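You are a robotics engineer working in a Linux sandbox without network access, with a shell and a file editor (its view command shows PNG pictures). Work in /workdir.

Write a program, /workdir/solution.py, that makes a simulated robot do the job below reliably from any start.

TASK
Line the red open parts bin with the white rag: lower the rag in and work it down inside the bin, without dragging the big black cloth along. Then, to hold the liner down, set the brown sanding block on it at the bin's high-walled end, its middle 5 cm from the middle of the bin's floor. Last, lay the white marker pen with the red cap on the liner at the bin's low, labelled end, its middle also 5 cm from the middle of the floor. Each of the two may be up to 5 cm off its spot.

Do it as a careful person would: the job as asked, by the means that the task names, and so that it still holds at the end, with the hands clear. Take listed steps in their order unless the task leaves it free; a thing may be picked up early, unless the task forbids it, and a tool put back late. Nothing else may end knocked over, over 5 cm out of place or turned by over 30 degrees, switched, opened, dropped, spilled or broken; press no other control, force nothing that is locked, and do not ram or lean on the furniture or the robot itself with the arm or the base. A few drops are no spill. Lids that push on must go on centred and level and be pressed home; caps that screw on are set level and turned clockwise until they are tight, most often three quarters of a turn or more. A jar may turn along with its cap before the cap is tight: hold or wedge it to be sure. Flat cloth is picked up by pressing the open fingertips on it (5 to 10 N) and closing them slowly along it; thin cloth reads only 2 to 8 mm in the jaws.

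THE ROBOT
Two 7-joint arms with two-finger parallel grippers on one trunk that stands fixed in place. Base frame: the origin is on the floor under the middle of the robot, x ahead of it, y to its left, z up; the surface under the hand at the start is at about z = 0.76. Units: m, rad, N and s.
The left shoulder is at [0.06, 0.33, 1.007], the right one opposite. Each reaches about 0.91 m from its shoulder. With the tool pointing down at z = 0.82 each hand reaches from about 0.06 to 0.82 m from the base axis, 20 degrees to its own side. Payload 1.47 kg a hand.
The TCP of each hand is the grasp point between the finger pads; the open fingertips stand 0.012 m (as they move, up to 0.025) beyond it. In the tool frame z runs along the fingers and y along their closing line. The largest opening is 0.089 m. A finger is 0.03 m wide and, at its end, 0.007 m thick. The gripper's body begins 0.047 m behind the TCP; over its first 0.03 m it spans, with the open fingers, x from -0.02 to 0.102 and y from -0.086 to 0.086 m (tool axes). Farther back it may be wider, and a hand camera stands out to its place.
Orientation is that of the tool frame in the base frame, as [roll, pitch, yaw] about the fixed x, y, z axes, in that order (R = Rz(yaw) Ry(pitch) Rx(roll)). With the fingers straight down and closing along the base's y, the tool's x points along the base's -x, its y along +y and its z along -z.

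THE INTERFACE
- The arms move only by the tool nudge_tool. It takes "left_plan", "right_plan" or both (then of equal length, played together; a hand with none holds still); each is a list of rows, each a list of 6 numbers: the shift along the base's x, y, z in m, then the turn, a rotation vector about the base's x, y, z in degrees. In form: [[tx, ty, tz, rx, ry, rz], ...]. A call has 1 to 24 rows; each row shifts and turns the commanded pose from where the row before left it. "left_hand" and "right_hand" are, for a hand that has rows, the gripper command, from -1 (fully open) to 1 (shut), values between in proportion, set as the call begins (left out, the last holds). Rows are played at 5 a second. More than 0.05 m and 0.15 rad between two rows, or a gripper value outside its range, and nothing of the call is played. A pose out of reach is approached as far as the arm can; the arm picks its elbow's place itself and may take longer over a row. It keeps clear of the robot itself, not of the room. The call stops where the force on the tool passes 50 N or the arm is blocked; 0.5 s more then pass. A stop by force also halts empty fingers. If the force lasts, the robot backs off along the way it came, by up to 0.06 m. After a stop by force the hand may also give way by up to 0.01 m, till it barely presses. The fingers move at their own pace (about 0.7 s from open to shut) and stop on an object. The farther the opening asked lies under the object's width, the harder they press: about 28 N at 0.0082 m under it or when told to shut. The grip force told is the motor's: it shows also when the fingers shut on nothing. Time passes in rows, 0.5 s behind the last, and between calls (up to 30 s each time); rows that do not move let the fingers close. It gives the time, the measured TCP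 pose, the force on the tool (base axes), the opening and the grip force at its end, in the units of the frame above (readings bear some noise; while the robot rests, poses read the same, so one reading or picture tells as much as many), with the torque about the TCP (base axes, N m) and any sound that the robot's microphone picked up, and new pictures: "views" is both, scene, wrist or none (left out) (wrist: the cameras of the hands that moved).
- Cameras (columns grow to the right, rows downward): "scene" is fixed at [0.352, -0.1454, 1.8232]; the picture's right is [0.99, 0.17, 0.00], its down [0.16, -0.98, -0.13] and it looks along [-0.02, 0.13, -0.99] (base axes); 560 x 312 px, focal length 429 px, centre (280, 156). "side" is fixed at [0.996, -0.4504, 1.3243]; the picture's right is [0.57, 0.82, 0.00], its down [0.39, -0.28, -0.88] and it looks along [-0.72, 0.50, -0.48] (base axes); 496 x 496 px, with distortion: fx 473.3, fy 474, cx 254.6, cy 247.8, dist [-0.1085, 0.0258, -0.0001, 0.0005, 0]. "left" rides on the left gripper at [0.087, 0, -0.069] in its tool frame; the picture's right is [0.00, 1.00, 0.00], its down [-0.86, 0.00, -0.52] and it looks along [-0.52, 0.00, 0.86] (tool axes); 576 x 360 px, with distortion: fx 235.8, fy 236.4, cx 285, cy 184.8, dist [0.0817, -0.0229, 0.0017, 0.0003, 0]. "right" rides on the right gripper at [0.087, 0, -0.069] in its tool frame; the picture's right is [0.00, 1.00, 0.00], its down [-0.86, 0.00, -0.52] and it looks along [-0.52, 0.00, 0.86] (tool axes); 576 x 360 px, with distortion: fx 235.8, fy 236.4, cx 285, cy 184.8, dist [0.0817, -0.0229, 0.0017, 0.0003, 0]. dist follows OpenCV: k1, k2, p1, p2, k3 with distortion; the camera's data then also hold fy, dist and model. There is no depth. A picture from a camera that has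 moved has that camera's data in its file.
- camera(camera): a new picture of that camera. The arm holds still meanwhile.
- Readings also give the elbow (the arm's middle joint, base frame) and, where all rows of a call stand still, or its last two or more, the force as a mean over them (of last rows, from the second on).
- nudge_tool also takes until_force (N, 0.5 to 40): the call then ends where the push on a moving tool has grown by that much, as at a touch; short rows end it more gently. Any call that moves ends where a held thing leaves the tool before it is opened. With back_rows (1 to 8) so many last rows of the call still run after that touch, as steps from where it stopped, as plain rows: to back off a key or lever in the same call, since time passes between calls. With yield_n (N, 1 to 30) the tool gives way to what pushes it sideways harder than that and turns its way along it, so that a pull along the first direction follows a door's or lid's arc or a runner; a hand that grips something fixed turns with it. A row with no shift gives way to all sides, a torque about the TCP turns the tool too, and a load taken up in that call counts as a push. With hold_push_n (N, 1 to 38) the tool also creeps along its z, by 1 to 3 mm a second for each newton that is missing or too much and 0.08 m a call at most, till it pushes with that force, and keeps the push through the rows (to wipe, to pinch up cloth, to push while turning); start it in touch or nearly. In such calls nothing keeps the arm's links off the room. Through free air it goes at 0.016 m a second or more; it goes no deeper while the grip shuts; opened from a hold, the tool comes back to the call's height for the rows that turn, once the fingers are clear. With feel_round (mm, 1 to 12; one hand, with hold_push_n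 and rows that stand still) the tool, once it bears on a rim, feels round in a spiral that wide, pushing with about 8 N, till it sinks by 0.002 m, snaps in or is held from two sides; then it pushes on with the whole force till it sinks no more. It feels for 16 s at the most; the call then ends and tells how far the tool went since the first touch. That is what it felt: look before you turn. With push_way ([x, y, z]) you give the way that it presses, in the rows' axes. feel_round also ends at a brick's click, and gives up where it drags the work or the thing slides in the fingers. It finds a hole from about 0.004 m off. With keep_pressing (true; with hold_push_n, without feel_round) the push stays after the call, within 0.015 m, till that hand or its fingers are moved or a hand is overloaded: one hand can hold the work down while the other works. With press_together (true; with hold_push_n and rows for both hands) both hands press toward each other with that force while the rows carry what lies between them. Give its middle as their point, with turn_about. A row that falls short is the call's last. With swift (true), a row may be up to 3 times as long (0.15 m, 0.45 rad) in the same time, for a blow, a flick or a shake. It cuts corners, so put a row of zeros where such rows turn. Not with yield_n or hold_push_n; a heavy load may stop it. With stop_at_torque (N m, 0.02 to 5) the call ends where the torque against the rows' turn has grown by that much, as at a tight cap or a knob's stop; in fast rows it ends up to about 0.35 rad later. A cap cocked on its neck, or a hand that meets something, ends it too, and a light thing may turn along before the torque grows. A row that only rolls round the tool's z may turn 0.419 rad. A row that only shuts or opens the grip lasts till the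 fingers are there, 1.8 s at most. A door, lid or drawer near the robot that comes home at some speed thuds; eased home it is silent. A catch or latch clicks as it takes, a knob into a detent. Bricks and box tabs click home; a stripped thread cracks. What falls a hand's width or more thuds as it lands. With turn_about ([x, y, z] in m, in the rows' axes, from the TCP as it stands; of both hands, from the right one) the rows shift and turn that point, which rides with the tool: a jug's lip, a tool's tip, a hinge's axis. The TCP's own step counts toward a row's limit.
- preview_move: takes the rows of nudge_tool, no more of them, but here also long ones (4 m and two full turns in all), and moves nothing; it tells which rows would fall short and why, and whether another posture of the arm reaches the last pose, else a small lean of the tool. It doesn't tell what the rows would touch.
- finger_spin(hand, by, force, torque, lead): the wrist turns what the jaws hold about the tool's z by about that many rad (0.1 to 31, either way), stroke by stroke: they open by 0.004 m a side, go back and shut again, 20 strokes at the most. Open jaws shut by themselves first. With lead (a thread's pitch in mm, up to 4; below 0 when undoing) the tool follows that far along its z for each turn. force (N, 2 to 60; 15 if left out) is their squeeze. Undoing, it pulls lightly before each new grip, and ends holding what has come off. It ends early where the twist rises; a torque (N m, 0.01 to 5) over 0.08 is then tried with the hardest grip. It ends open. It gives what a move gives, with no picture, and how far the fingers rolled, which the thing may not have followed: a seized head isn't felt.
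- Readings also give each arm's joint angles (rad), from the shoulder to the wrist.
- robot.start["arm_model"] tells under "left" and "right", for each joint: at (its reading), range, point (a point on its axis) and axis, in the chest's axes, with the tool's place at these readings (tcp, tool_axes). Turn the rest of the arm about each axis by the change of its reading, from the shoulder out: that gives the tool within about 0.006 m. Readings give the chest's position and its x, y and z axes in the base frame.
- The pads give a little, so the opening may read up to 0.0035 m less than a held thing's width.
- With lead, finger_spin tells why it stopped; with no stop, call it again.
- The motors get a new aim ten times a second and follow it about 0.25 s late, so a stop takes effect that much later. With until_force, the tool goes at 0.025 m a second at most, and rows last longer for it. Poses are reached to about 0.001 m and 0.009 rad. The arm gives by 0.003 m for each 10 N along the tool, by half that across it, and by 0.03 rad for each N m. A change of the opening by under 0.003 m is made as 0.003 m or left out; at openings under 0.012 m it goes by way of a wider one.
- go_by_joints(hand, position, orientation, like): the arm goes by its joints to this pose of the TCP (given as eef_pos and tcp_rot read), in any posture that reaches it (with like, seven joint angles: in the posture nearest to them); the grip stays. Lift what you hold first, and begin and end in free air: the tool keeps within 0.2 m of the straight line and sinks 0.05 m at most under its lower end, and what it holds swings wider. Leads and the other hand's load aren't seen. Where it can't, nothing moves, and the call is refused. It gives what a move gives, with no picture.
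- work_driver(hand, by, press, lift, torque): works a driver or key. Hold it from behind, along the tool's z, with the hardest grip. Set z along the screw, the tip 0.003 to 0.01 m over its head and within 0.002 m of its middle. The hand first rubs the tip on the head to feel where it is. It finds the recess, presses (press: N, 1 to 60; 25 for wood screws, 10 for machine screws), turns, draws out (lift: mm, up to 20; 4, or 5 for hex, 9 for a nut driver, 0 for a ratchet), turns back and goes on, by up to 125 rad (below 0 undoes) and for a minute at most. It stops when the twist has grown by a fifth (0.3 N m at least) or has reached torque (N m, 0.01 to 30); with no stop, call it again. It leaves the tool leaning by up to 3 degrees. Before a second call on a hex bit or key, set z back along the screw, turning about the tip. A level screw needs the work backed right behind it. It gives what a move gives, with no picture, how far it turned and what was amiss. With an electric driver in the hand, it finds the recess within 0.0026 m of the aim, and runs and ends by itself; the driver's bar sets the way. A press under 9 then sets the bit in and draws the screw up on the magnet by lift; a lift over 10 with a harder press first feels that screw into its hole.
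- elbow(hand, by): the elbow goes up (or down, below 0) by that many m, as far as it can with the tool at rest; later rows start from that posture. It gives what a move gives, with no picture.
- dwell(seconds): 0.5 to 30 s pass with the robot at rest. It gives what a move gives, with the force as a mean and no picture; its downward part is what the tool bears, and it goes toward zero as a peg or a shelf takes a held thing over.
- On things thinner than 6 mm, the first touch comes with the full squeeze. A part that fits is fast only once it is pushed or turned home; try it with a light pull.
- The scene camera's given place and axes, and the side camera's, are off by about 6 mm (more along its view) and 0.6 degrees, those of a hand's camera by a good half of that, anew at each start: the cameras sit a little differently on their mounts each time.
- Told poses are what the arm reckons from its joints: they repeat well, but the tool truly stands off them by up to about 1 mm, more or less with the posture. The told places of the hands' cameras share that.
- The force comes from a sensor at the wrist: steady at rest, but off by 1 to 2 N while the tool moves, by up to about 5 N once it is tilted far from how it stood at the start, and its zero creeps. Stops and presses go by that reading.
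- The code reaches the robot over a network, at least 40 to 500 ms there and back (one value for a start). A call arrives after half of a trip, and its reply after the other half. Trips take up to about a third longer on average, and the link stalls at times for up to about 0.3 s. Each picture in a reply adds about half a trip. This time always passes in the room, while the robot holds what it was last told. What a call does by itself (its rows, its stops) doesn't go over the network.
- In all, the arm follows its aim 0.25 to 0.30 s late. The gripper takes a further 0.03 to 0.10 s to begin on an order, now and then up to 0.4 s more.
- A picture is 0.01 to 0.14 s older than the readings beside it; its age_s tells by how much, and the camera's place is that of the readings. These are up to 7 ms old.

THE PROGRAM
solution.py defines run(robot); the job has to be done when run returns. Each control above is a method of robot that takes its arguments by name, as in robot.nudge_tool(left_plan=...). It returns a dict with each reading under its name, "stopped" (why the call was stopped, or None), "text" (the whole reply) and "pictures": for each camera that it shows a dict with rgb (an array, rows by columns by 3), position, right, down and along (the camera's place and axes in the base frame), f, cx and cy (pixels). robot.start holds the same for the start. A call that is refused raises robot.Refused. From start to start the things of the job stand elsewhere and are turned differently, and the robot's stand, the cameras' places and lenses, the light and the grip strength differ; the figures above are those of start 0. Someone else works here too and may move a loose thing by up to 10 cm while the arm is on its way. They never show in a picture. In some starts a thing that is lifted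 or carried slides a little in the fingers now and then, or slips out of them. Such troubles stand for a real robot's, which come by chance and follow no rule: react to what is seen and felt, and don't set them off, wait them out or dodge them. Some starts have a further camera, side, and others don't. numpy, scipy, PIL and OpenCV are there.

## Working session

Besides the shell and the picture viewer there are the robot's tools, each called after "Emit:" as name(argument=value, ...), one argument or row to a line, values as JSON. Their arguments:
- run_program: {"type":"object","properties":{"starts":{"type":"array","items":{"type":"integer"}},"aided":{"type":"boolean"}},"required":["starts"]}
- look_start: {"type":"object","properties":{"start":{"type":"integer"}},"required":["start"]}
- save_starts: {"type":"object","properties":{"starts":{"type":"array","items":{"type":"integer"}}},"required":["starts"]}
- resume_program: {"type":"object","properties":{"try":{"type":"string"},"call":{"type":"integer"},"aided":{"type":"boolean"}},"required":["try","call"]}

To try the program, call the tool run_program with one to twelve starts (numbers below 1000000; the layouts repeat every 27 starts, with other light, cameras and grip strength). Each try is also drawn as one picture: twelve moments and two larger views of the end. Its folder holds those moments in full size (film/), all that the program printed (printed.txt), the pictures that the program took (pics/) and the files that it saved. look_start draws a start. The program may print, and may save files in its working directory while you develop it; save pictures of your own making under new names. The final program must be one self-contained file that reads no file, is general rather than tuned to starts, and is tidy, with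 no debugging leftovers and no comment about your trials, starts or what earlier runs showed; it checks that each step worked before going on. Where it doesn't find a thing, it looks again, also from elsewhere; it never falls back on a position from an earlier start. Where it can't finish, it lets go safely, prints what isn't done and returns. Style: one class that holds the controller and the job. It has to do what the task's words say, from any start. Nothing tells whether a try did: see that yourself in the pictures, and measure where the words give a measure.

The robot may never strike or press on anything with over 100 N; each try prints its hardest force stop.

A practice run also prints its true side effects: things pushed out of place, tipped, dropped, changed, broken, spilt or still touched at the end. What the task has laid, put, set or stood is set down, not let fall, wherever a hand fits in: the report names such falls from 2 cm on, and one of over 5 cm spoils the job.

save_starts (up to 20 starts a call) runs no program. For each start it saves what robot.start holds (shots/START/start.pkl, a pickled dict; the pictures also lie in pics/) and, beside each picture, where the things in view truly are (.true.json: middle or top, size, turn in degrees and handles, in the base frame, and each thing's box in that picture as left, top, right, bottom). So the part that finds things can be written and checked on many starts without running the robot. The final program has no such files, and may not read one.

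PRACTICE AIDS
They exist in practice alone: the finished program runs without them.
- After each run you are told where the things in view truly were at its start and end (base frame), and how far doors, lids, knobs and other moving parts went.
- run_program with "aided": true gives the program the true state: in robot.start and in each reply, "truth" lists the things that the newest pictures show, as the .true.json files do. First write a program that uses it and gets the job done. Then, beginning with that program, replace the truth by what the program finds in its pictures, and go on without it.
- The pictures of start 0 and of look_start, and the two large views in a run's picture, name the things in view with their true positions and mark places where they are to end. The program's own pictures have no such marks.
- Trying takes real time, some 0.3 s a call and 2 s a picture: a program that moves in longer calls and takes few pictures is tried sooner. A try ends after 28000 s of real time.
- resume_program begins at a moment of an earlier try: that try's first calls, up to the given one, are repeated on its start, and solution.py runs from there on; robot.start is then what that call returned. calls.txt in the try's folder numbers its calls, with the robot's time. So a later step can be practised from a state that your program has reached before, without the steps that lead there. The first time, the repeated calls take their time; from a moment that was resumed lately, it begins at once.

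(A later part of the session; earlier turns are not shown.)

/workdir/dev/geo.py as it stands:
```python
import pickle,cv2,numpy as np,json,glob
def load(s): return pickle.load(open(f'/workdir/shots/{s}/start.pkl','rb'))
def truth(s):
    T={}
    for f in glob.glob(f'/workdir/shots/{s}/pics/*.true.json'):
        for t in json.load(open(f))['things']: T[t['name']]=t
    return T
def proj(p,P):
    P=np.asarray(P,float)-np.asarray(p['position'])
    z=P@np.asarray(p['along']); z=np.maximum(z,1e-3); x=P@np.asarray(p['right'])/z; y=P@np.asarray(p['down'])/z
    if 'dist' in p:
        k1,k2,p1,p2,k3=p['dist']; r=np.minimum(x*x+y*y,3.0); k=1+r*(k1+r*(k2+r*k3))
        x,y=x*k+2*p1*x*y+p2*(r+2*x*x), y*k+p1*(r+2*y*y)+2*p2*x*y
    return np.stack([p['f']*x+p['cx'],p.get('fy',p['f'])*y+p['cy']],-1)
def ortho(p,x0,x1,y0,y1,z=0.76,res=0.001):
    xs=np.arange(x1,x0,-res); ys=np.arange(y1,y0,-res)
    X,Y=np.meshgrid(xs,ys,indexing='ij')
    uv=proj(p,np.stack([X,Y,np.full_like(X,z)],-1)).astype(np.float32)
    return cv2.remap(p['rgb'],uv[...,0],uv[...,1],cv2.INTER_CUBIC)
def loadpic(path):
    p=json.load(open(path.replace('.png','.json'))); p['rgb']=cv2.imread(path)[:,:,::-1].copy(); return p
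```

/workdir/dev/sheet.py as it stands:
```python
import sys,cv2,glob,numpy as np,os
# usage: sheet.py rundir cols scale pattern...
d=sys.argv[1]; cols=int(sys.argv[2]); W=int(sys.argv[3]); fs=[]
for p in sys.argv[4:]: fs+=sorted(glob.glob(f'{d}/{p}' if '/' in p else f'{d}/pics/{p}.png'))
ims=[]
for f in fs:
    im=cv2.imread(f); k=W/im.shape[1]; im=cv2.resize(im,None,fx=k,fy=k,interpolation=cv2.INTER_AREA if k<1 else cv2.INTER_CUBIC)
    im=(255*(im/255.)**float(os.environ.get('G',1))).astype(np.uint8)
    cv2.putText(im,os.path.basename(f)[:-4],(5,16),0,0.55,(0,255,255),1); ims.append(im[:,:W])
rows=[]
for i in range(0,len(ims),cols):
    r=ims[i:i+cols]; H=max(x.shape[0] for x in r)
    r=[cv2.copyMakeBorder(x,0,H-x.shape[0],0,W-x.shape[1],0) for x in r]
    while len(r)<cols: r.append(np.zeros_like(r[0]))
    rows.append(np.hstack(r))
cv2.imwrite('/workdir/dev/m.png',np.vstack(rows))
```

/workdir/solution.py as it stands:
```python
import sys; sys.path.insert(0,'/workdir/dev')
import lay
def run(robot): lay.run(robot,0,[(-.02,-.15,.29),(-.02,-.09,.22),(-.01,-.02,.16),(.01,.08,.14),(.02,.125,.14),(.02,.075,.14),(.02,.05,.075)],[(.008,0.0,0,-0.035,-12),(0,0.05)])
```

```bash
cd /workdir; cat > /tmp/a.py <<'E'
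import sys; sys.path.insert(0,'dev')
from geo import *
for s in range(40):
    d=load(s); T=truth(s); am=d['arm_model']
    g=lambda n: (np.round(T[n]['centre'],3).tolist(),T[n].get('yaw')) if n in T else None
    print(s,g('red parts bin'),g('sanding block'),g('marker pen'),g('white rag')[0],np.round(d['left_eef_pos'],2),np.round(d['right_eef_pos'],2),d['left_joint angles'][6],d['right_joint angles'][6])
print(am['right']); print({k:v for k,v in d.items() if k not in('pictures','arm_model','text')})
E
python3 /tmp/a.py
```

```text
0 ([0.329, -0.041, 0.822], -100.0) ([0.519, -0.211, 0.775], 15.0) ([0.278, 0.226, 0.769], 146.0) [0.678, -0.035, 0.771] [0.38 0.11 1.19] [ 0.35 -0.18  1.11] -2.496 -2.417
1 ([0.409, -0.095, 0.822], -159.0) ([0.447, -0.414, 0.775], 24.0) ([0.3, 0.176, 0.769], 150.0) [0.728, -0.085, 0.771] [0.51 0.08 1.12] [ 0.34 -0.2   1.13] -2.594 -2.367
2 ([0.414, 0.066, 0.822], -18.0) ([0.456, -0.193, 0.775], 7.0) ([0.446, 0.3, 0.769], -93.0) [0.728, -0.035, 0.771] [0.36 0.16 1.2 ] [ 0.36 -0.14  1.13] -2.435 -2.454
3 ([0.394, -0.058, 0.822], -79.0) ([0.432, -0.225, 0.775], -157.0) ([0.29, 0.161, 0.769], 67.0) [0.728, -0.035, 0.771] [0.38 0.09 1.11] [ 0.35 -0.17  1.18] -2.428 -2.41
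4 ([0.261, -0.077, 0.822], -177.0) ([0.372, -0.309, 0.775], -22.0) ([0.339, 0.182, 0.769], 105.0) [0.678, -0.085, 0.771] [0.38 0.08 1.12] [ 0.31 -0.24  1.2 ] -2.459 -2.416
5 ([0.382, -0.05, 0.822], -106.0) ([0.629, -0.283, 0.775], -23.0) ([0.4, 0.119, 0.769], 13.0) [0.728, -0.035, 0.771] [0.37 0.12 1.12] [ 0.35 -0.18  1.14] -2.454 -2.37
6 ([0.421, -0.033, 0.822], 81.0) ([0.448, -0.329, 0.775], 174.0) ([0.412, 0.231, 0.769], -87.0) [0.778, -0.035, 0.771] [0.36 0.15 1.18] [ 0.34 -0.19  1.17] -2.41 -2.379
7 ([0.348, 0.018, 0.822], -111.0) ([0.58, -0.19, 0.775], -34.0) ([0.329, 0.208, 0.769], 9.0) [0.678, 0.015, 0.771] [0.36 0.16 1.1 ] [ 0.37 -0.14  1.1 ] -2.313 -2.442
8 ([0.277, -0.014, 0.822], 3.0) ([0.327, -0.377, 0.775], 40.0) ([0.254, 0.206, 0.769], 175.0) [0.678, -0.035, 0.771] [0.38 0.11 1.12] [ 0.34 -0.2   1.15] -2.468 -2.402
9 ([0.371, 0.0, 0.822], 179.0) ([0.684, -0.203, 0.775], -67.0) ([0.442, 0.289, 0.769], 46.0) [0.778, 0.015, 0.771] [0.36 0.16 1.15] [ 0.36 -0.16  1.12] -2.384 -2.459
10 ([0.452, -0.1, 0.822], 169.0) ([0.49, -0.408, 0.775], -147.0) ([0.421, 0.145, 0.769], -147.0) [0.778, -0.085, 0.771] [0.38 0.1  1.1 ] [ 0.34 -0.19  1.16] -2.452 -2.375
11 ([0.397, 0.092, 0.822], 2.0) ([0.549, -0.236, 0.775], 20.0) ([0.463, 0.301, 0.769], -85.0) [0.728, -0.035, 0.771] [0.33 0.21 1.2 ] [ 0.36 -0.14  1.13] -2.281 -2.428
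12 ([0.326, -0.002, 0.822], -87.0) ([0.44, -0.198, 0.775], 69.0) ([0.29, 0.186, 0.769], -28.0) [0.728, -0.035, 0.771] [0.36 0.15 1.14] [ 0.36 -0.14  1.1 ] -2.496 -2.417
13 ([0.311, 0.038, 0.822], 23.0) ([0.416, -0.194, 0.775], 51.0) ([0.37, 0.311, 0.769], 117.0) [0.728, 0.015, 0.771] [0.35 0.17 1.15] [ 0.38 -0.1   1.15] -2.449 -2.47
14 ([0.452, 0.032, 0.822], -71.0) ([0.477, -0.159, 0.775], 84.0) ([0.379, 0.34, 0.769], -113.0) [0.778, 0.015, 0.771] [0.36 0.16 1.1 ] [ 0.36 -0.15  1.1 ] -2.473 -2.416
15 ([0.352, -0.118, 0.822], -175.0) ([0.38, -0.364, 0.775], 56.0) ([0.214, 0.101, 0.769], 46.0) [0.678, -0.085, 0.771] [0.39 0.05 1.08] [ 0.36 -0.29  1.12] -2.44 -2.409
16 ([0.291, -0.059, 0.822], 62.0) ([0.498, -0.244, 0.775], 112.0) ([0.238, 0.191, 0.769], 80.0) [0.678, -0.085, 0.771] [0.37 0.12 1.18] [ 0.34 -0.19  1.18] -2.47 -2.384
17 ([0.404, -0.046, 0.822], -138.0) ([0.437, -0.279, 0.775], -71.0) ([0.333, 0.122, 0.769], 2.0) [0.728, -0.035, 0.771] [0.37 0.13 1.2 ] [ 0.33 -0.21  1.17] -2.539 -2.388
18 ([0.327, -0.006, 0.822], 79.0) ([0.346, -0.328, 0.775], 48.0) ([0.257, 0.219, 0.769], 100.0) [0.728, -0.035, 0.771] [0.36 0.14 1.13] [ 0.35 -0.17  1.11] -2.382 -2.37
19 ([0.363, -0.071, 0.822], -111.0) ([0.658, -0.256, 0.775], 130.0) ([0.356, 0.193, 0.769], 68.0) [0.728, -0.085, 0.771] [0.38 0.09 1.11] [ 0.33 -0.22  1.2 ] -2.466 -2.384
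20 ([0.384, 0.134, 0.822], -161.0) ([0.547, -0.207, 0.775], 146.0) ([0.427, 0.371, 0.769], -148.0) [0.728, 0.015, 0.771] [0.31 0.24 1.2 ] [ 0.39 -0.06  1.11] -2.384 -2.464
21 ([0.348, -0.014, 0.822], -31.0) ([0.636, -0.25, 0.775], 160.0) ([0.327, 0.233, 0.769], 77.0) [0.728, -0.035, 0.771] [0.38 0.11 1.15] [ 0.36 -0.15  1.12] -2.471 -2.428
22 ([0.34, -0.042, 0.822], -17.0) ([0.393, -0.384, 0.775], 67.0) ([0.288, 0.169, 0.769], -9.0) [0.728, -0.085, 0.771] [0.38 0.09 1.13] [ 0.39 -0.25  1.1 ] -2.47 -2.431
23 ([0.41, -0.006, 0.822], -100.0) ([0.503, -0.198, 0.775], 13.0) ([0.359, 0.191, 0.769], 100.0) [0.778, -0.035, 0.771] [0.35 0.17 1.14] [ 0.37 -0.12  1.19] -2.435 -2.466
24 ([0.341, 0.095, 0.822], 48.0) ([0.515, -0.211, 0.775], 179.0) ([0.233, 0.316, 0.769], 81.0) [0.678, -0.035, 0.771] [0.39 0.25 1.1 ] [ 0.38 -0.1   1.15] -2.454 -2.466
25 ([0.47, -0.056, 0.822], 6.0) ([0.664, -0.251, 0.775], 89.0) ([0.314, 0.224, 0.769], 65.0) [0.778, -0.085, 0.771] [0.37 0.12 1.12] [ 0.35 -0.18  1.13] -2.454 -2.374
26 ([0.304, 0.107, 0.822], 0.0) ([0.37, -0.123, 0.775], -29.0) ([0.378, 0.348, 0.769], -135.0) [0.728, 0.015, 0.771] [0.3  0.25 1.19] [ 0.39 -0.04  1.19] -2.274 -2.421
27 ([0.329, -0.041, 0.822], -100.0) ([0.519, -0.211, 0.775], 15.0) ([0.278, 0.226, 0.769], 146.0) [0.678, -0.035, 0.771] [0.38 0.11 1.16] [ 0.34 -0.2   1.19] -2.482 -2.388
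28 ([0.409, -0.095, 0.822], -159.0) ([0.447, -0.414, 0.775], 24.0) ([0.3, 0.176, 0.769], 150.0) [0.728, -0.085, 0.771] [0.38 0.09 1.1 ] [ 0.37 -0.28  1.15] -2.463 -2.435
29 ([0.414, 0.066, 0.822], -18.0) ([0.456, -0.193, 0.775], 7.0) ([0.446, 0.3, 0.769], -93.0) [0.728, -0.035, 0.771] [0.36 0.16 1.13] [ 0.38 -0.11  1.13] -2.323 -2.459
30 ([0.394, -0.058, 0.822], -79.0) ([0.432, -0.225, 0.775], -157.0) ([0.29, 0.161, 0.769], 67.0) [0.728, -0.035, 0.771] [0.38 0.11 1.2 ] [ 0.34 -0.2   1.2 ] -2.492 -2.396
31 ([0.261, -0.077, 0.822], -177.0) ([0.372, -0.309, 0.775], -22.0) ([0.339, 0.182, 0.769], 105.0) [0.678, -0.085, 0.771] [0.38 0.1  1.1 ] [ 0.33 -0.22  1.14] -2.471 -2.402
32 ([0.382, -0.05, 0.822], -106.0) ([0.629, -0.283, 0.775], -23.0) ([0.4, 0.119, 0.769], 13.0) [0.728, -0.035, 0.771] [0.37 0.12 1.2 ] [ 0.35 -0.17  1.21] -2.48 -2.403
33 ([0.421, -0.033, 0.822], 81.0) ([0.448, -0.329, 0.775], 174.0) ([0.412, 0.231, 0.769], -87.0) [0.778, -0.035, 0.771] [0.37 0.13 1.14] [ 0.42 -0.26  1.15] -2.475 -2.456
34 ([0.348, 0.018, 0.822], -111.0) ([0.58, -0.19, 0.775], -34.0) ([0.329, 0.208, 0.769], 9.0) [0.678, 0.015, 0.771] [0.34 0.2  1.2 ] [ 0.35 -0.17  1.12] -2.349 -2.374
35 ([0.277, -0.014, 0.822], 3.0) ([0.327, -0.377, 0.775], 40.0) ([0.254, 0.206, 0.769], 175.0) [0.678, -0.035, 0.771] [0.37 0.13 1.11] [ 0.33 -0.21  1.17] -2.525 -2.403
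36 ([0.371, 0.0, 0.822], 179.0) ([0.684, -0.203, 0.775], -67.0) ([0.442, 0.289, 0.769], 46.0) [0.778, 0.015, 0.771] [0.36 0.16 1.18] [ 0.38 -0.11  1.11] -2.414 -2.452
37 ([0.452, -0.1, 0.822], 169.0) ([0.49, -0.408, 0.775], -147.0) ([0.421, 0.145, 0.769], -147.0) [0.778, -0.085, 0.771] [0.38 0.1  1.17] [ 0.34 -0.19  1.17] -2.464 -2.4
38 ([0.397, 0.092, 0.822], 2.0) ([0.549, -0.236, 0.775], 20.0) ([0.463, 0.301, 0.769], -85.0) [0.728, -0.035, 0.771] [0.35 0.17 1.18] [ 0.38 -0.11  1.15] -2.498 -2.466
39 ([0.326, -0.002, 0.822], -87.0) ([0.44, -0.198, 0.775], 69.0) ([0.29, 0.186, 0.769], -28.0) [0.728, -0.035, 0.771] [0.35 0.18 1.1 ] [ 0.35 -0.17  1.11] -2.499 -2.457
{'at': [0.98576, -0.50667, -0.34767, 2.08148, -0.16668, 1.5413, -2.45777], 'range': [[-3.05433, 3.05433], [-2.02458, 2.05949], [-3.05433, 3.05433], [-0.05236, 3.15905], [-3.05433, 3.05433], [-1.65806, 3.10669], [-3.05433, 3.05433]], 'point': [[0.06, -0.33, 0.0], [0.06, -0.33, 0.0], [-0.0185, -0.4486, 0.2562], [0.0202, -0.4225, 0.2801], [0.2955, -0.2147, 0.3465], [0.2955, -0.2147, 0.3465], [0.3544, -0.1667, 0.2495]], 'axis': [[0.0, 0.0, 1.0], [-0.8337, 0.5522, 0.0], [-0.268, -0.4046, 0.8743], [-0.6192, 0.7676, 0.1654], [0.7749, 0.6314, -0.0293], [-0.6317, 0.7752, -0.0004], [0.0004, -0.0002, -1.0]], 'slides': [False, False, False, False, False, False, False], 'tcp': [0.3545, -0.1667, 0.0997], 'tool_axes': [[-1.0, 0.0001, -0.0004], [0.0001, 1.0, -0.0002], [0.0004, -0.0002, -1.0]]}
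{'stopped': None, 'time_s': 0.0, 'left_eef_pos': [0.3496, 0.1769, 1.1017], 'left_tcp_rot': [3.142, 0.0, 3.141], 'left_contact_force': [0.0, 0.0, 0.0], 'left_moment': [0.0, 0.0, 0.0], 'left_finger_gap': 0.0889, 'left_gripper_force': 0.0, 'left_joint angles': [0.887, -0.529, -0.288, 2.122, -0.145, 1.531, -2.499], 'left_elbow': [0.006, 0.4201, 1.285], 'right_eef_pos': [0.3547, -0.1668, 1.107], 'right_tcp_rot': [3.142, 0.0, 3.141], 'right_contact_force': [0.0, 0.0, 0.0], 'right_moment': [0.0, 0.0, 0.0], 'right_finger_gap': 0.0889, 'right_gripper_force': 0.0, 'right_joint angles': [0.986, -0.506, -0.347, 2.082, -0.166, 1.541, -2.457], 'right_elbow': [0.02, -0.422, 1.287], 'chest position': [0.0002, -0.0001, 1.007], 'chest axes': [[1.0, -0.0002, 0.0], [0.0002, 1.0, 0.0], [0.0, 0.0, 1.0]]}
```

```bash
cd /workdir
cat > dev/prog.py <<'E'
"""Line the red parts bin with the white rag, then weigh the liner down with block and pen.

Poses are 4 x 4 matrices in the base frame. A thing's frame lies under its middle. In the bin's
frame x runs across the bin and y toward its high wall. A hand's heading is the direction in which
its camera stands out, and its lean raises that camera.
"""
import itertools

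import cv2
import numpy as np
from scipy.spatial.transform import Rotation

TABLE = 0.76
SHOULDER = {"left": (0.06, 0.33), "right": (0.06, -0.33)}
OPEN = 0.0889
CAMERA = np.array([0.087, 0.0, -0.069])
FINGERS_DOWN = np.diag([1.0, -1.0, -1.0])
LEAN = 20.0
STILL = [0.0] * 6

RIM, LOW_RIM = 0.125, 0.066
HALF_WIDTH, HALF_LENGTH = 0.075, 0.1175


# ---------------------------------------------------------------- geometry

def wrap(degrees):
    return (degrees + 180.0) % 360.0 - 180.0


def direction(degrees):
    return np.array([np.cos(np.radians(degrees)), np.sin(np.radians(degrees)), 0.0])


def bearing(vector):
    return np.degrees(np.arctan2(vector[1], vector[0]))


def frame(position, yaw=0.0, lean=0.0, roll=0.0):
    pose = np.eye(4)
    pose[:3, :3] = Rotation.from_euler("ZXY", [yaw, roll, -lean], degrees=True).as_matrix()
    pose[:3, 3] = position
    return pose


def carried(pose, points):
    return np.asarray(points, float) @ pose[:3, :3].T + pose[:3, 3]


def shifted(pose, shift):
    return frame(shift) @ pose


def at_height(pose, z):
    return shifted(pose, (0.0, 0.0, z - pose[2, 3]))


def box(low, high):
    return np.array(list(itertools.product(*zip(low, high))))


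def strand(corners, spacing=0.007):
    """Points along the line through the corners."""
    corners = np.asarray(corners, float)
    return np.vstack([np.linspace(a, b, int(np.linalg.norm(b - a) / spacing) + 2)
                      for a, b in zip(corners, corners[1:])])


def clearance(points, obstacles):
    """The least distance from the points to the boxes (pose, low, high), below 0 inside one."""
    least = np.inf
    for pose, low, high in obstacles:
        local = (points - pose[:3, 3]) @ pose[:3, :3]
        over = np.maximum(np.asarray(low) - local, local - np.asarray(high))
        distance = np.linalg.norm(np.maximum(over, 0), axis=1) + np.minimum(over.max(axis=1), 0)
        least = min(least, distance.min())
    return least


# ---------------------------------------------------------------- the hand

def finger_reach(gap):
    """How far the fingertips stand beyond the TCP at this opening."""
    return np.sqrt(0.055 ** 2 - (0.0355 - (OPEN - gap) / 2) ** 2) - 0.030


def finger_edge(gap):
    """One edge of a finger and its linkage in the tool frame, from the pad to the body."""
    tip, pad = finger_reach(gap), gap / 2
    crank = np.arcsin((0.0355 - (OPEN - gap) / 2) / 0.055) + np.radians(28)
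    knuckle = (0.007, 0.035 + 0.056 * np.sin(crank), -0.091 + 0.056 * np.cos(crank))
    return np.array([(0.012, pad, tip - 0.046), (0.016, pad, tip), (0.016, pad + 0.007, tip),
                     (0.016, pad + 0.013, tip - 0.012), (0.012, pad + 0.017, tip - 0.046),
                     knuckle, (0.007, 0.05, -0.09)])


def hand_points(gap):
    """Points on the outer edges of the gripper and its camera, in the tool frame."""
    body = [(0.02, 0.0, -0.047), (0.02, 0.05, -0.047), (0.027, 0.05, -0.09), (0.034, 0.04, -0.155)]
    camera = [(0.035, 0.013, -0.125), (0.078, 0.013, -0.079), (0.099, 0.013, -0.067),
              (0.112, 0.013, -0.087), (0.092, 0.013, -0.1)]
    housing = [(-0.03, 0.016, -0.083), (-0.056, 0.016, -0.083), (-0.056, 0.016, -0.12)]
    quarter = np.vstack([strand(finger_edge(gap)), strand(body)])
    half = np.vstack([quarter, quarter * (-1, 1, 1), strand(camera), strand(housing)])
    return np.vstack([half, half * (1, -1, 1)])


def hand_pose(point, heading, lean=0.0, roll=0.0, anchor=(0.0, 0.0, 0.0)):
    """The tool pose that has the anchor (a point in the tool frame) at the point."""
    pose = frame(point, heading, lean, roll)
    pose[:3, :3] = pose[:3, :3] @ FINGERS_DOWN
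    return pose @ frame(-np.asarray(anchor))


def tips_at(point, gap, heading, lean=0.0, roll=0.0):
    return hand_pose(point, heading, lean, roll, (0.0, 0.0, finger_reach(gap)))


def hand_angles(pose):
    """Heading, lean and roll of a tool pose."""
    heading, roll, pitch = Rotation.from_matrix(pose[:3, :3] @ FINGERS_DOWN).as_euler("ZXY", True)
    return np.array([heading, -pitch, roll])


def outward(hand, point):
    """The heading from the hand's shoulder to the point: the middle of the wrist's range there."""
    return bearing(np.asarray(point)[:2] - SHOULDER[hand])


def twist(hand, pose):
    """How far the wrist is turned from the middle of its range in this pose."""
    return wrap(hand_angles(pose)[0] - outward(hand, pose[:3, 3]))


# ---------------------------------------------------------------- pictures

def ramp(values, low, high):
    return np.clip((values - low) / (high - low), 0.0, 1.0)


def project(view, points):
    local = (np.asarray(points, float) - view["position"]) @ view["axes"]
    return local[..., :2] / np.maximum(local[..., 2:], 0.01) * view["focal"] + view["centre"]


def paint(image, pixels, value):
    """Fills the convex hull of the pixels."""
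    hull = cv2.convexHull(np.round(pixels * 16).astype(np.int32))
    cv2.fillConvexPoly(image, hull, value, shift=4)


def make_view(picture, tool=None, gap=None):
    """A picture free of distortion, as maps of how much each pixel has of the colours of the job."""
    focal = np.array([picture["f"], picture.get("fy", picture["f"])])
    centre = np.array([picture["cx"], picture["cy"]])
    view = {"position": np.array(picture["position"]), "focal": focal, "centre": centre,
            "axes": np.array([picture["right"], picture["down"], picture["along"]]).T}
    lens = np.array([[focal[0], 0, centre[0]], [0, focal[1], centre[1]], [0, 0, 1]])
    distortion = np.array(picture.get("dist", np.zeros(5)), float)
    rgb = cv2.GaussianBlur(np.asarray(picture["rgb"], np.float32), (3, 3), 0.6)
    rgb = cv2.undistort(rgb, lens, distortion)
    hidden = (cv2.undistort(np.ones(rgb.shape[:2], np.float32), lens, distortion) < 0.99)
    hidden = hidden.astype(np.uint8)
    if tool is not None:
        for side in (1, -1):
            edge = finger_edge(gap)[:-1] * (1, side, 1)
            paint(hidden, project(view, carried(tool, np.vstack([edge, edge * (-1, 1, 1)]))), 1)
        hidden = cv2.dilate(hidden, np.ones((9, 9), np.uint8))
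    r, g, b = cv2.split(rgb)
    warm, yellow = (r - g) / (r + g + 20), (g - b) / (g + b + 20)
    view["rgb"] = rgb
    view["seen"] = (hidden == 0).astype(np.float32)
    view["red"] = ramp(warm - np.maximum(yellow, 0), 0.13, 0.25)
    view["cork"] = ramp(yellow - 0.6 * warm, 0.03, 0.06) * ramp(warm, 0.0, 0.04) * ramp(g, 40, 70)
    view["white"] = ramp(np.minimum(g, b), 110, 150) * (1 - ramp(np.abs(warm + yellow), 0.1, 0.18))
    view["blue"] = ramp(-warm - yellow, 0.18, 0.28)
    return view


def plan_view(view, image, middle, half, z, cell):
    """The image as it lies on the level z around the middle. Columns run along x, rows along y."""
    steps = np.arange(-half, half, cell)
    x, y = np.meshgrid(middle[0] + steps, middle[1] + steps)
    ground = np.dstack([x, y, np.full_like(x, z)])
    pixels = project(view, ground).astype(np.float32)
    return cv2.remap(image, pixels[..., 0], pixels[..., 1], cv2.INTER_LINEAR), ground


def sample(view, image, points):
    pixels = project(view, points).astype(np.float32).reshape(1, -1, 2)
    return cv2.remap(image, pixels[..., 0], pixels[..., 1], cv2.INTER_LINEAR)[0]


# ---------------------------------------------------------------- finding rigid things

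def bin_faces():
    """The floor and the four walls, which lean out a little, each as its corners."""
    def corner(x, y, z):
        inset = 0.004 * (1 - z / RIM)
        return x * (HALF_WIDTH - inset), y * (HALF_LENGTH - inset), z

    def wall(a, b, top):
        return np.array([corner(*end, z) for end in (a, b) for z in (0.0, top)])

    floor = np.array([corner(x, y, 0.0) for x in (-1, 1) for y in (-1, 1)])
    return [floor, wall((-1, -1), (-1, 1), RIM), wall((1, -1), (1, 1), RIM),
            wall((-1, 1), (1, 1), RIM), wall((-1, -1), (1, -1), LOW_RIM)]


def rod(start, end, radius=0.009):
    turns = np.radians(np.arange(0, 360, 45))
    return np.array([(x, radius * np.cos(a), radius * (1 + np.sin(a)))
                     for x in (start, end) for a in turns])


# For each thing, the convex pieces that show in each colour.
BIN = {"red": bin_faces()}
BLOCK = {"cork": [box((-0.055, -0.031, 0.0), (0.055, 0.031, 0.03))]}
PEN = {"red": [rod(0.0155, 0.0675, 0.0095), rod(-0.0675, -0.0595)], "white": [rod(-0.0595, 0.0155)]}


def evidence(view, shape):
    """For each colour of the shape: 1 where a pixel has it, -1 where not, 0 where it can't tell."""
    known = view["seen"]
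    if shape is BIN:
        known = known * (1 - np.maximum(view["white"], view["cork"]))
    return {colour: (2 * view[colour] - 1) * known for colour in shape}


def covered(view, image, pieces, pose):
    """The image's sum over the outline of the pieces, and that outline's area."""
    outlines = [project(view, carried(pose, piece)) for piece in pieces]
    every = np.vstack(outlines)
    low = np.maximum(np.floor(every.min(axis=0)).astype(int), 0)
    high = np.minimum(np.ceil(every.max(axis=0)).astype(int) + 1, image.shape[::-1])
    if (high <= low).any():
        return 0.0, 0
    mask = np.zeros((high - low)[::-1], np.uint8)
    for outline in outlines:
        paint(mask, outline - low, 1)
    area = cv2.countNonZero(mask)
    return cv2.mean(image[low[1]:high[1], low[0]:high[0]], mask)[0] * area, area


def settle(view, maps, shape, pose, moves, coarsest=16):
    """Moves the shape by ever smaller steps till it covers its colours best: (score, pose)."""
    def score(trial):
        return sum(covered(view, maps[colour], shape[colour], trial)[0] for colour in shape)

    best, size = score(pose), coarsest
    while size >= 1:
        steps = [frame(sign * size * np.array(move[:3]), *(sign * size * np.array(move[3:])))
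                 for move in moves for sign in (1, -1)]
        improved = True
        while improved:
            improved = False
            for step in steps:
                value = score(pose @ step)
                if value > best:
                    best, pose, improved = value, pose @ step, True
        size /= 2
    return best, pose


ON_LEVEL = [(0.0005, 0, 0, 0), (0, 0.0005, 0, 0), (0, 0, 0, 0.3),
            (0, 0.0003, 0, 0.3), (0, 0.0003, 0, -0.3), (0.0005, 0, 0, 0.3), (0.0005, 0, 0, -0.3)]


def likely_poses(view, maps, shape, middle, half, z):
    """The poses near the middle where the shape, seen from above, suits the picture best."""
    corners = np.vstack(list(itertools.chain(*shape.values())))
    cell = 0.008 if shape is BIN else 0.003
    reach = int(np.linalg.norm(corners[:, :2], axis=1).max() / cell) + 6
    level = z + 0.75 * corners[:, 2].max()
    plans = {colour: plan_view(view, maps[colour], middle, half, level, cell) for colour in shape}
    found = []
    for yaw in range(0, 180 if shape is BLOCK else 360, 10):
        response = 0.0
        for colour, (plan, ground) in plans.items():
            inside = np.zeros((2 * reach + 1,) * 2, np.uint8)
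            for piece in shape[colour]:
                paint(inside, carried(frame((0, 0, 0), yaw), piece)[:, :2] / cell + reach, 1)
            ring = cv2.dilate(inside, np.ones((9, 9))) - cv2.dilate(inside, np.ones((3, 3)))
            kernel = inside / inside.sum() - (0.2 if shape is BIN else 0.7) * ring / ring.sum()
            response = response + cv2.filter2D(plan, -1, kernel, borderType=cv2.BORDER_CONSTANT)
        peak = np.unravel_index(np.argmax(response), response.shape)
        found.append((response[peak], frame((*ground[peak][:2], z), yaw)))
    found.sort(key=lambda item: -item[0])
    return [pose for _, pose in found[:4]]


def match(view, shape, pose):
    """How well the picture bears the pose out: (share in sight, colour on it, colour around it)."""
    maps = evidence(view, shape)
    sight, on, around = [], [], []
    for colour, pieces in shape.items():
        points = carried(pose, np.vstack([strand(piece) for piece in pieces]))
        sight.append(sample(view, view["seen"], points).mean())
        total, _ = covered(view, maps[colour], pieces, pose)
        weight, _ = covered(view, np.abs(maps[colour]), pieces, pose)
        on.append(0.5 + 0.5 * total / max(weight, 1.0))
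        grown = [np.vstack([piece + shift for shift in box((-0.012, -0.012, 0), (0.012, 0.012, 0))])
                 for piece in pieces]
        inner, inner_area = covered(view, view[colour], pieces, pose)
        outer, outer_area = covered(view, view[colour], grown, pose)
        around.append((outer - inner) / max(outer_area - inner_area, 1))
    return min(sight), min(on), around[0]


def locate(view, shape, middle, half, z=TABLE):
    """The best pose of the shape within half of the middle, with how well it matches."""
    maps = evidence(view, shape)
    poses = likely_poses(view, maps, shape, middle, half, z)
    if shape is BIN:
        poses = poses[:2] + [pose @ frame((0, 0, 0), 180) for pose in poses[:2]]
    pose = max((settle(view, maps, shape, pose, ON_LEVEL) for pose in poses), key=lambda r: r[0])[1]
    return pose, match(view, shape, pose)
E
cat > dev/t_start.py <<'E'
import sys,time; sys.path.insert(0,'/workdir/dev')
from geo import load,truth
from prog import *
def tool(d,h): 
    T=np.eye(4); T[:3,:3]=Rotation.from_euler('xyz',d[h+'_tcp_rot']).as_matrix(); T[:3,3]=d[h+'_eef_pos']; return T
for s in eval(sys.argv[1]):
    d=load(s); T=truth(s); out=f'{s:2d} '
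    for cam,name,shape,mid in (('right','red parts bin',BIN,(0.4,0)),('right','sanding block',BLOCK,(0.45,-0.25)),('left','marker pen',PEN,(0.35,0.2))):
        t0=time.time(); v=make_view(d['pictures'][cam],tool(d,cam),d[cam+'_finger_gap'])
        P,q=locate(v,shape,mid,0.4); t=T[name]
        e=(P[:2,3]-t['centre'][:2])*1000; dy=wrap(bearing(P[:3,0])-t['yaw'])
        if shape is BLOCK: dy=wrap(2*dy)/2
        out+=f'| {e[0]:6.1f} {e[1]:6.1f} {dy:6.1f} q={np.round(q,2)} {time.time()-t0:.1f}s'
    print(out,flush=True)
E
python3 dev/t_start.py "range(40)"
```

```text
 0 |   -0.4   -1.9    0.6 q=[0.75 1.   0.02] 0.2s|    5.3   -1.6   -2.2 q=[1.   0.84 0.  ] 0.2s|    1.4   -3.8    0.9 q=[0.68 0.72 0.02] 0.7s
 1 |   -1.6   -0.9    0.6 q=[1.   0.97 0.03] 0.1s|   -0.9    2.0    2.1 q=[1.   0.92 0.  ] 0.2s|   99.9  167.8   25.2 q=[0.4 0.  0. ] 0.6s
 2 |    3.2   -5.8    0.4 q=[1.   0.95 0.  ] 0.1s|    3.2   -1.8    0.0 q=[1.   0.95 0.  ] 0.2s|   -1.3   -0.6    0.6 q=[1.   0.8  0.03] 0.6s
 3 |    4.3   -2.4   -0.1 q=[1.   1.   0.06] 0.1s|    5.4   -1.7   -1.5 q=[1.  0.9 0. ] 0.2s|    2.2   -2.1   -0.4 q=[0.98 0.8  0.01] 0.9s
 4 |   -5.0    4.5    0.9 q=[0.89 1.   0.11] 0.2s|   -1.9    4.0    1.2 q=[1.   0.96 0.02] 0.3s|    6.6   -0.6    0.2 q=[1.   0.79 0.01] 0.7s
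 5 |   -3.3   -0.3   -0.6 q=[1.   0.99 0.06] 0.1s|    0.2   -3.1    1.6 q=[1.  0.9 0. ] 0.2s|    0.9    2.5   -0.9 q=[1.   0.8  0.03] 0.6s
 6 |   -0.5   -7.6    0.2 q=[1.   0.98 0.04] 0.1s|    2.8   -4.5   -0.6 q=[1.   0.88 0.  ] 0.2s|    2.3    3.4   -0.4 q=[1.   0.82 0.03] 0.6s
 7 |   -0.0   -5.6   -0.5 q=[0.83 0.96 0.04] 0.2s|   -0.8   -1.1    3.0 q=[1.   0.85 0.  ] 0.3s|   -1.1    4.2    0.7 q=[1.   0.81 0.02] 1.0s
 8 |    3.5    6.5    0.6 q=[0.7  0.99 0.05] 0.2s|    5.4    3.2   -2.0 q=[1.   0.97 0.  ] 0.2s|   16.6  279.8    5.0 q=[0.57 0.   0.  ] 0.9s
 9 |   -1.0   -0.4    0.1 q=[1.   0.99 0.11] 0.1s|    0.9    4.8    9.8 q=[1.   0.77 0.  ] 0.2s|    7.4    1.4   -0.5 q=[1.   0.7  0.03] 0.7s
10 |   -2.0    1.2   -0.6 q=[0.99 1.   0.13] 0.1s|    3.1   -2.4   -0.6 q=[1.   0.94 0.01] 0.2s|    0.0   -6.9   -0.9 q=[1.   0.8  0.02] 0.7s
11 |   -2.0    0.9   -0.5 q=[0.97 0.97 0.01] 0.2s|    0.3    3.2   -0.8 q=[1.   0.89 0.  ] 0.2s|   -1.8   -1.4   -0.5 q=[1.   0.83 0.06] 0.8s
12 |    2.0    0.2    0.7 q=[0.7  1.   0.12] 0.2s|    5.8   -0.9   -1.0 q=[1.   0.94 0.01] 0.2s|    2.2   -0.9   -0.8 q=[0.87 0.81 0.03] 0.8s
13 |    3.2   -2.9    0.6 q=[0.73 0.99 0.01] 0.2s|    4.3    1.2   -0.8 q=[1.   0.96 0.  ] 0.2s|   -5.5   -1.0    0.2 q=[1.   0.79 0.03] 0.7s
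14 |    6.5   -5.5   -0.8 q=[0.99 0.96 0.02] 0.1s|    7.4   -2.7    0.3 q=[1.  0.9 0. ] 0.2s|   -1.4   -1.5   -0.1 q=[1.   0.76 0.02] 0.7s
15 |    4.3    0.1   -0.5 q=[1.   0.98 0.09] 0.2s|    6.7    2.4   -0.5 q=[1.   0.93 0.  ] 0.3s|  341.2  454.5  118.0 q=[0.45 0.   0.  ] 0.7s
16 |   -3.9   -5.1   -0.2 q=[0.73 1.   0.07] 0.2s|   -2.7    1.0    0.8 q=[1.   0.86 0.  ] 0.3s|  121.3  410.2   10.2 q=[0.55 0.   0.  ] 0.9s
17 |   -8.3   -2.8    1.0 q=[1.   0.98 0.06] 0.2s|   -1.9   -0.1    2.0 q=[1.   0.85 0.  ] 0.2s|    2.0   -1.4   -1.6 q=[1.   0.77 0.02] 0.9s
18 |   -0.3   -6.2    0.0 q=[0.68 0.99 0.04] 0.2s|    1.2   -2.2   -1.0 q=[1.   0.94 0.  ] 0.3s|    1.2   -5.7   -1.0 q=[0.98 0.8  0.01] 0.9s
19 |   -5.7   -3.5   -0.5 q=[1.   0.99 0.04] 0.2s|   -6.9   -1.1    4.6 q=[1.   0.86 0.01] 0.3s|   -4.2    2.5   -0.2 q=[1.   0.8  0.03] 1.0s
20 |   -0.6   -5.9   -0.2 q=[0.98 0.99 0.11] 0.2s|    0.5   -4.6    0.3 q=[1.   0.96 0.02] 0.3s|   -2.7   -5.7   -1.0 q=[1.   0.79 0.03] 0.9s
21 |    4.0   -0.9   -0.5 q=[0.9  0.99 0.02] 0.2s|    4.1   -6.0    0.2 q=[1.   0.95 0.01] 0.3s|   -1.2    3.8   -0.1 q=[1.   0.75 0.01] 0.9s
22 |   -1.9    6.3    0.3 q=[0.72 0.98 0.01] 0.2s|   -2.2    6.1   -0.4 q=[1.   0.96 0.  ] 0.3s|    5.4   -0.8   -0.1 q=[0.55 0.85 0.03] 0.9s
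23 |    1.3   -4.8    0.0 q=[1.   0.98 0.01] 0.2s|    4.4   -0.3   -1.5 q=[1.  0.9 0. ] 0.3s|   -2.5   -2.2    0.3 q=[1.   0.83 0.02] 0.9s
24 |   -3.0   -0.8    0.5 q=[0.78 0.99 0.02] 0.2s|   -2.9    2.2    0.2 q=[1.   0.95 0.  ] 0.3s|  307.0 -328.7   50.6 q=[1.   0.67 0.13] 0.9s
25 |    1.9   -7.1   -0.5 q=[1.   0.99 0.04] 0.2s|    4.4   -5.5    1.4 q=[1.   0.91 0.01] 0.3s|   -1.5    0.9   -0.1 q=[1.   0.77 0.02] 0.9s
26 |   -1.0    1.0   -0.3 q=[0.57 0.99 0.05] 0.2s|    0.7    2.3    0.0 q=[1.   0.98 0.01] 0.3s|   -1.0    1.4    0.2 q=[1.   0.8  0.06] 0.9s
27 |    4.5   -1.2    0.6 q=[0.93 0.99 0.02] 0.2s|    7.7    2.4   -0.3 q=[1.   0.93 0.01] 0.3s|    3.7    1.9   -0.9 q=[0.67 0.72 0.03] 0.9s
28 |   -1.8   -3.4    0.2 q=[1.   0.99 0.09] 0.2s|   -0.7   -2.7    1.1 q=[1.   0.97 0.01] 0.3s|   -7.2   -5.1    0.8 q=[0.68 0.68 0.02] 1.0s
29 |    0.9    5.7    0.4 q=[1.   0.99 0.06] 0.2s|    3.5    1.8   -0.8 q=[1.   0.96 0.  ] 0.3s|    4.1    4.3   -0.3 q=[1.   0.77 0.03] 1.0s
30 |    5.4    0.9   -0.1 q=[1.   0.99 0.03] 0.2s|    5.5    2.9   -1.3 q=[1.   0.92 0.  ] 0.3s|   -0.6   -0.9   -0.1 q=[1.   0.85 0.02] 0.9s
31 |   -6.2    1.1    0.9 q=[0.59 1.   0.11] 0.3s|   -5.1    0.4    0.4 q=[1.   0.96 0.  ] 0.3s|   -5.8    1.8   -0.1 q=[1.   0.8  0.02] 0.9s
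32 |   -3.4    2.8    0.0 q=[1.   0.99 0.04] 0.2s|   -2.8    4.7    0.6 q=[1.   0.91 0.  ] 0.3s|    0.5   -4.0    0.7 q=[1.   0.82 0.04] 0.9s
33 |    5.1   -2.2   -0.1 q=[0.95 0.99 0.05] 0.1s|    5.3    0.7   -0.5 q=[1.   0.98 0.01] 0.2s|   -2.1   -5.0   -0.6 q=[1.   0.81 0.03] 0.9s
34 |   -6.8    2.4    1.0 q=[0.85 1.   0.17] 0.3s|   -3.0   -1.0    2.3 q=[1.   0.93 0.01] 0.3s|   -4.9   -0.8    0.3 q=[1.   0.85 0.03] 0.9s
35 |   -1.8    3.6   -0.3 q=[0.71 0.99 0.07] 0.2s|   -2.3   -5.0    0.0 q=[1.   0.99 0.02] 0.2s|   14.1  286.9    5.0 q=[0.55 0.   0.  ] 0.9s
36 |   -2.0   -1.4   -0.2 q=[1.  1.  0.1] 0.2s|    4.2   -1.0    6.7 q=[1.   0.83 0.  ] 0.3s|   -3.0   -3.0   -0.5 q=[1.   0.73 0.03] 0.9s
37 |   -3.2   -4.0   -0.2 q=[1.   1.   0.23] 0.2s|   -3.7   -7.4   -1.8 q=[1.   0.93 0.  ] 0.3s|    0.9   -3.7    0.0 q=[1.   0.81 0.03] 0.9s
38 |   -2.0   -3.0    0.4 q=[1.   0.98 0.03] 0.2s|    4.1   -3.8    3.1 q=[1.   0.89 0.  ] 0.2s|    3.3   -3.5   -0.5 q=[1.   0.82 0.1 ] 0.9s
39 |   -2.0    3.5    0.4 q=[0.72 1.   0.09] 0.2s|    0.3    1.9   -1.6 q=[1.   0.93 0.01] 0.3s|    5.2    9.3   -0.2 q=[1.   0.83 0.02] 0.9s
```

```bash
cd /workdir; ls runs/006_start1/pics/*.png runs/007_start1/pics/*.png runs/008_start1/pics/*.png runs/013_start1/pics/*.png | tr '\n' ' '; python3 dev/sheet.py runs 4 480 '006_start1/pics/*right.png' '007_start1/pics/*right.png' '008_start1/pics/*right.png' '013_start1/pics/*right.png'
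```

```text
runs/006_start1/pics/000_left.png runs/006_start1/pics/000_right.png runs/006_start1/pics/000_scene.png runs/006_start1/pics/000_side.png runs/006_start1/pics/009_right.png runs/006_start1/pics/010_side.png runs/006_start1/pics/014_right.png runs/006_start1/pics/018_right.png runs/006_start1/pics/020_side.png runs/006_start1/pics/021_right.png runs/006_start1/pics/022_side.png runs/006_start1/pics/023_right.png runs/006_start1/pics/025_side.png runs/007_start1/pics/024_right.png runs/007_start1/pics/030_side.png runs/007_start1/pics/032_side.png runs/007_start1/pics/035_side.png runs/007_start1/pics/036_right.png runs/007_start1/pics/038_side.png runs/007_start1/pics/040_right.png runs/007_start1/pics/041_side.png runs/007_start1/pics/042_right.png runs/007_start1/pics/042_scene.png runs/007_start1/pics/043_side.png runs/008_start1/pics/025_right.png runs/008_start1/pics/033_side.png runs/008_start1/pics/036_side.png runs/008_start1/pics/037_right.png runs/008_start1/pics/038_side.png runs/008_start1/pics/041_side.png runs/008_start1/pics/042_right.png runs/008_start1/pics/043_side.png runs/008_start1/pics/046_right.png runs/008_start1/pics/047_side.png runs/008_start1/pics/048_right.png runs/008_start1/pics/054_side.png runs/008_start1/pics/060_side.png runs/008_start1/pics/067_side.png runs/008_start1/pics/069_right.png runs/008_start1/pics/070_side.png runs/008_start1/pics/071_side.png runs/013_start1/pics/025_right.png runs/013_start1/pics/033_side.png runs/013_start1/pics/036_side.png runs/013_start1/pics/038_side.png runs/013_start1/pics/040_side.png runs/013_start1/pics/043_side.png runs/013_start1/pics/048_right.png runs/013_start1/pics/049_side.png runs/013_start1/pics/063_right.png runs/013_start1/pics/064_side.png 
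```

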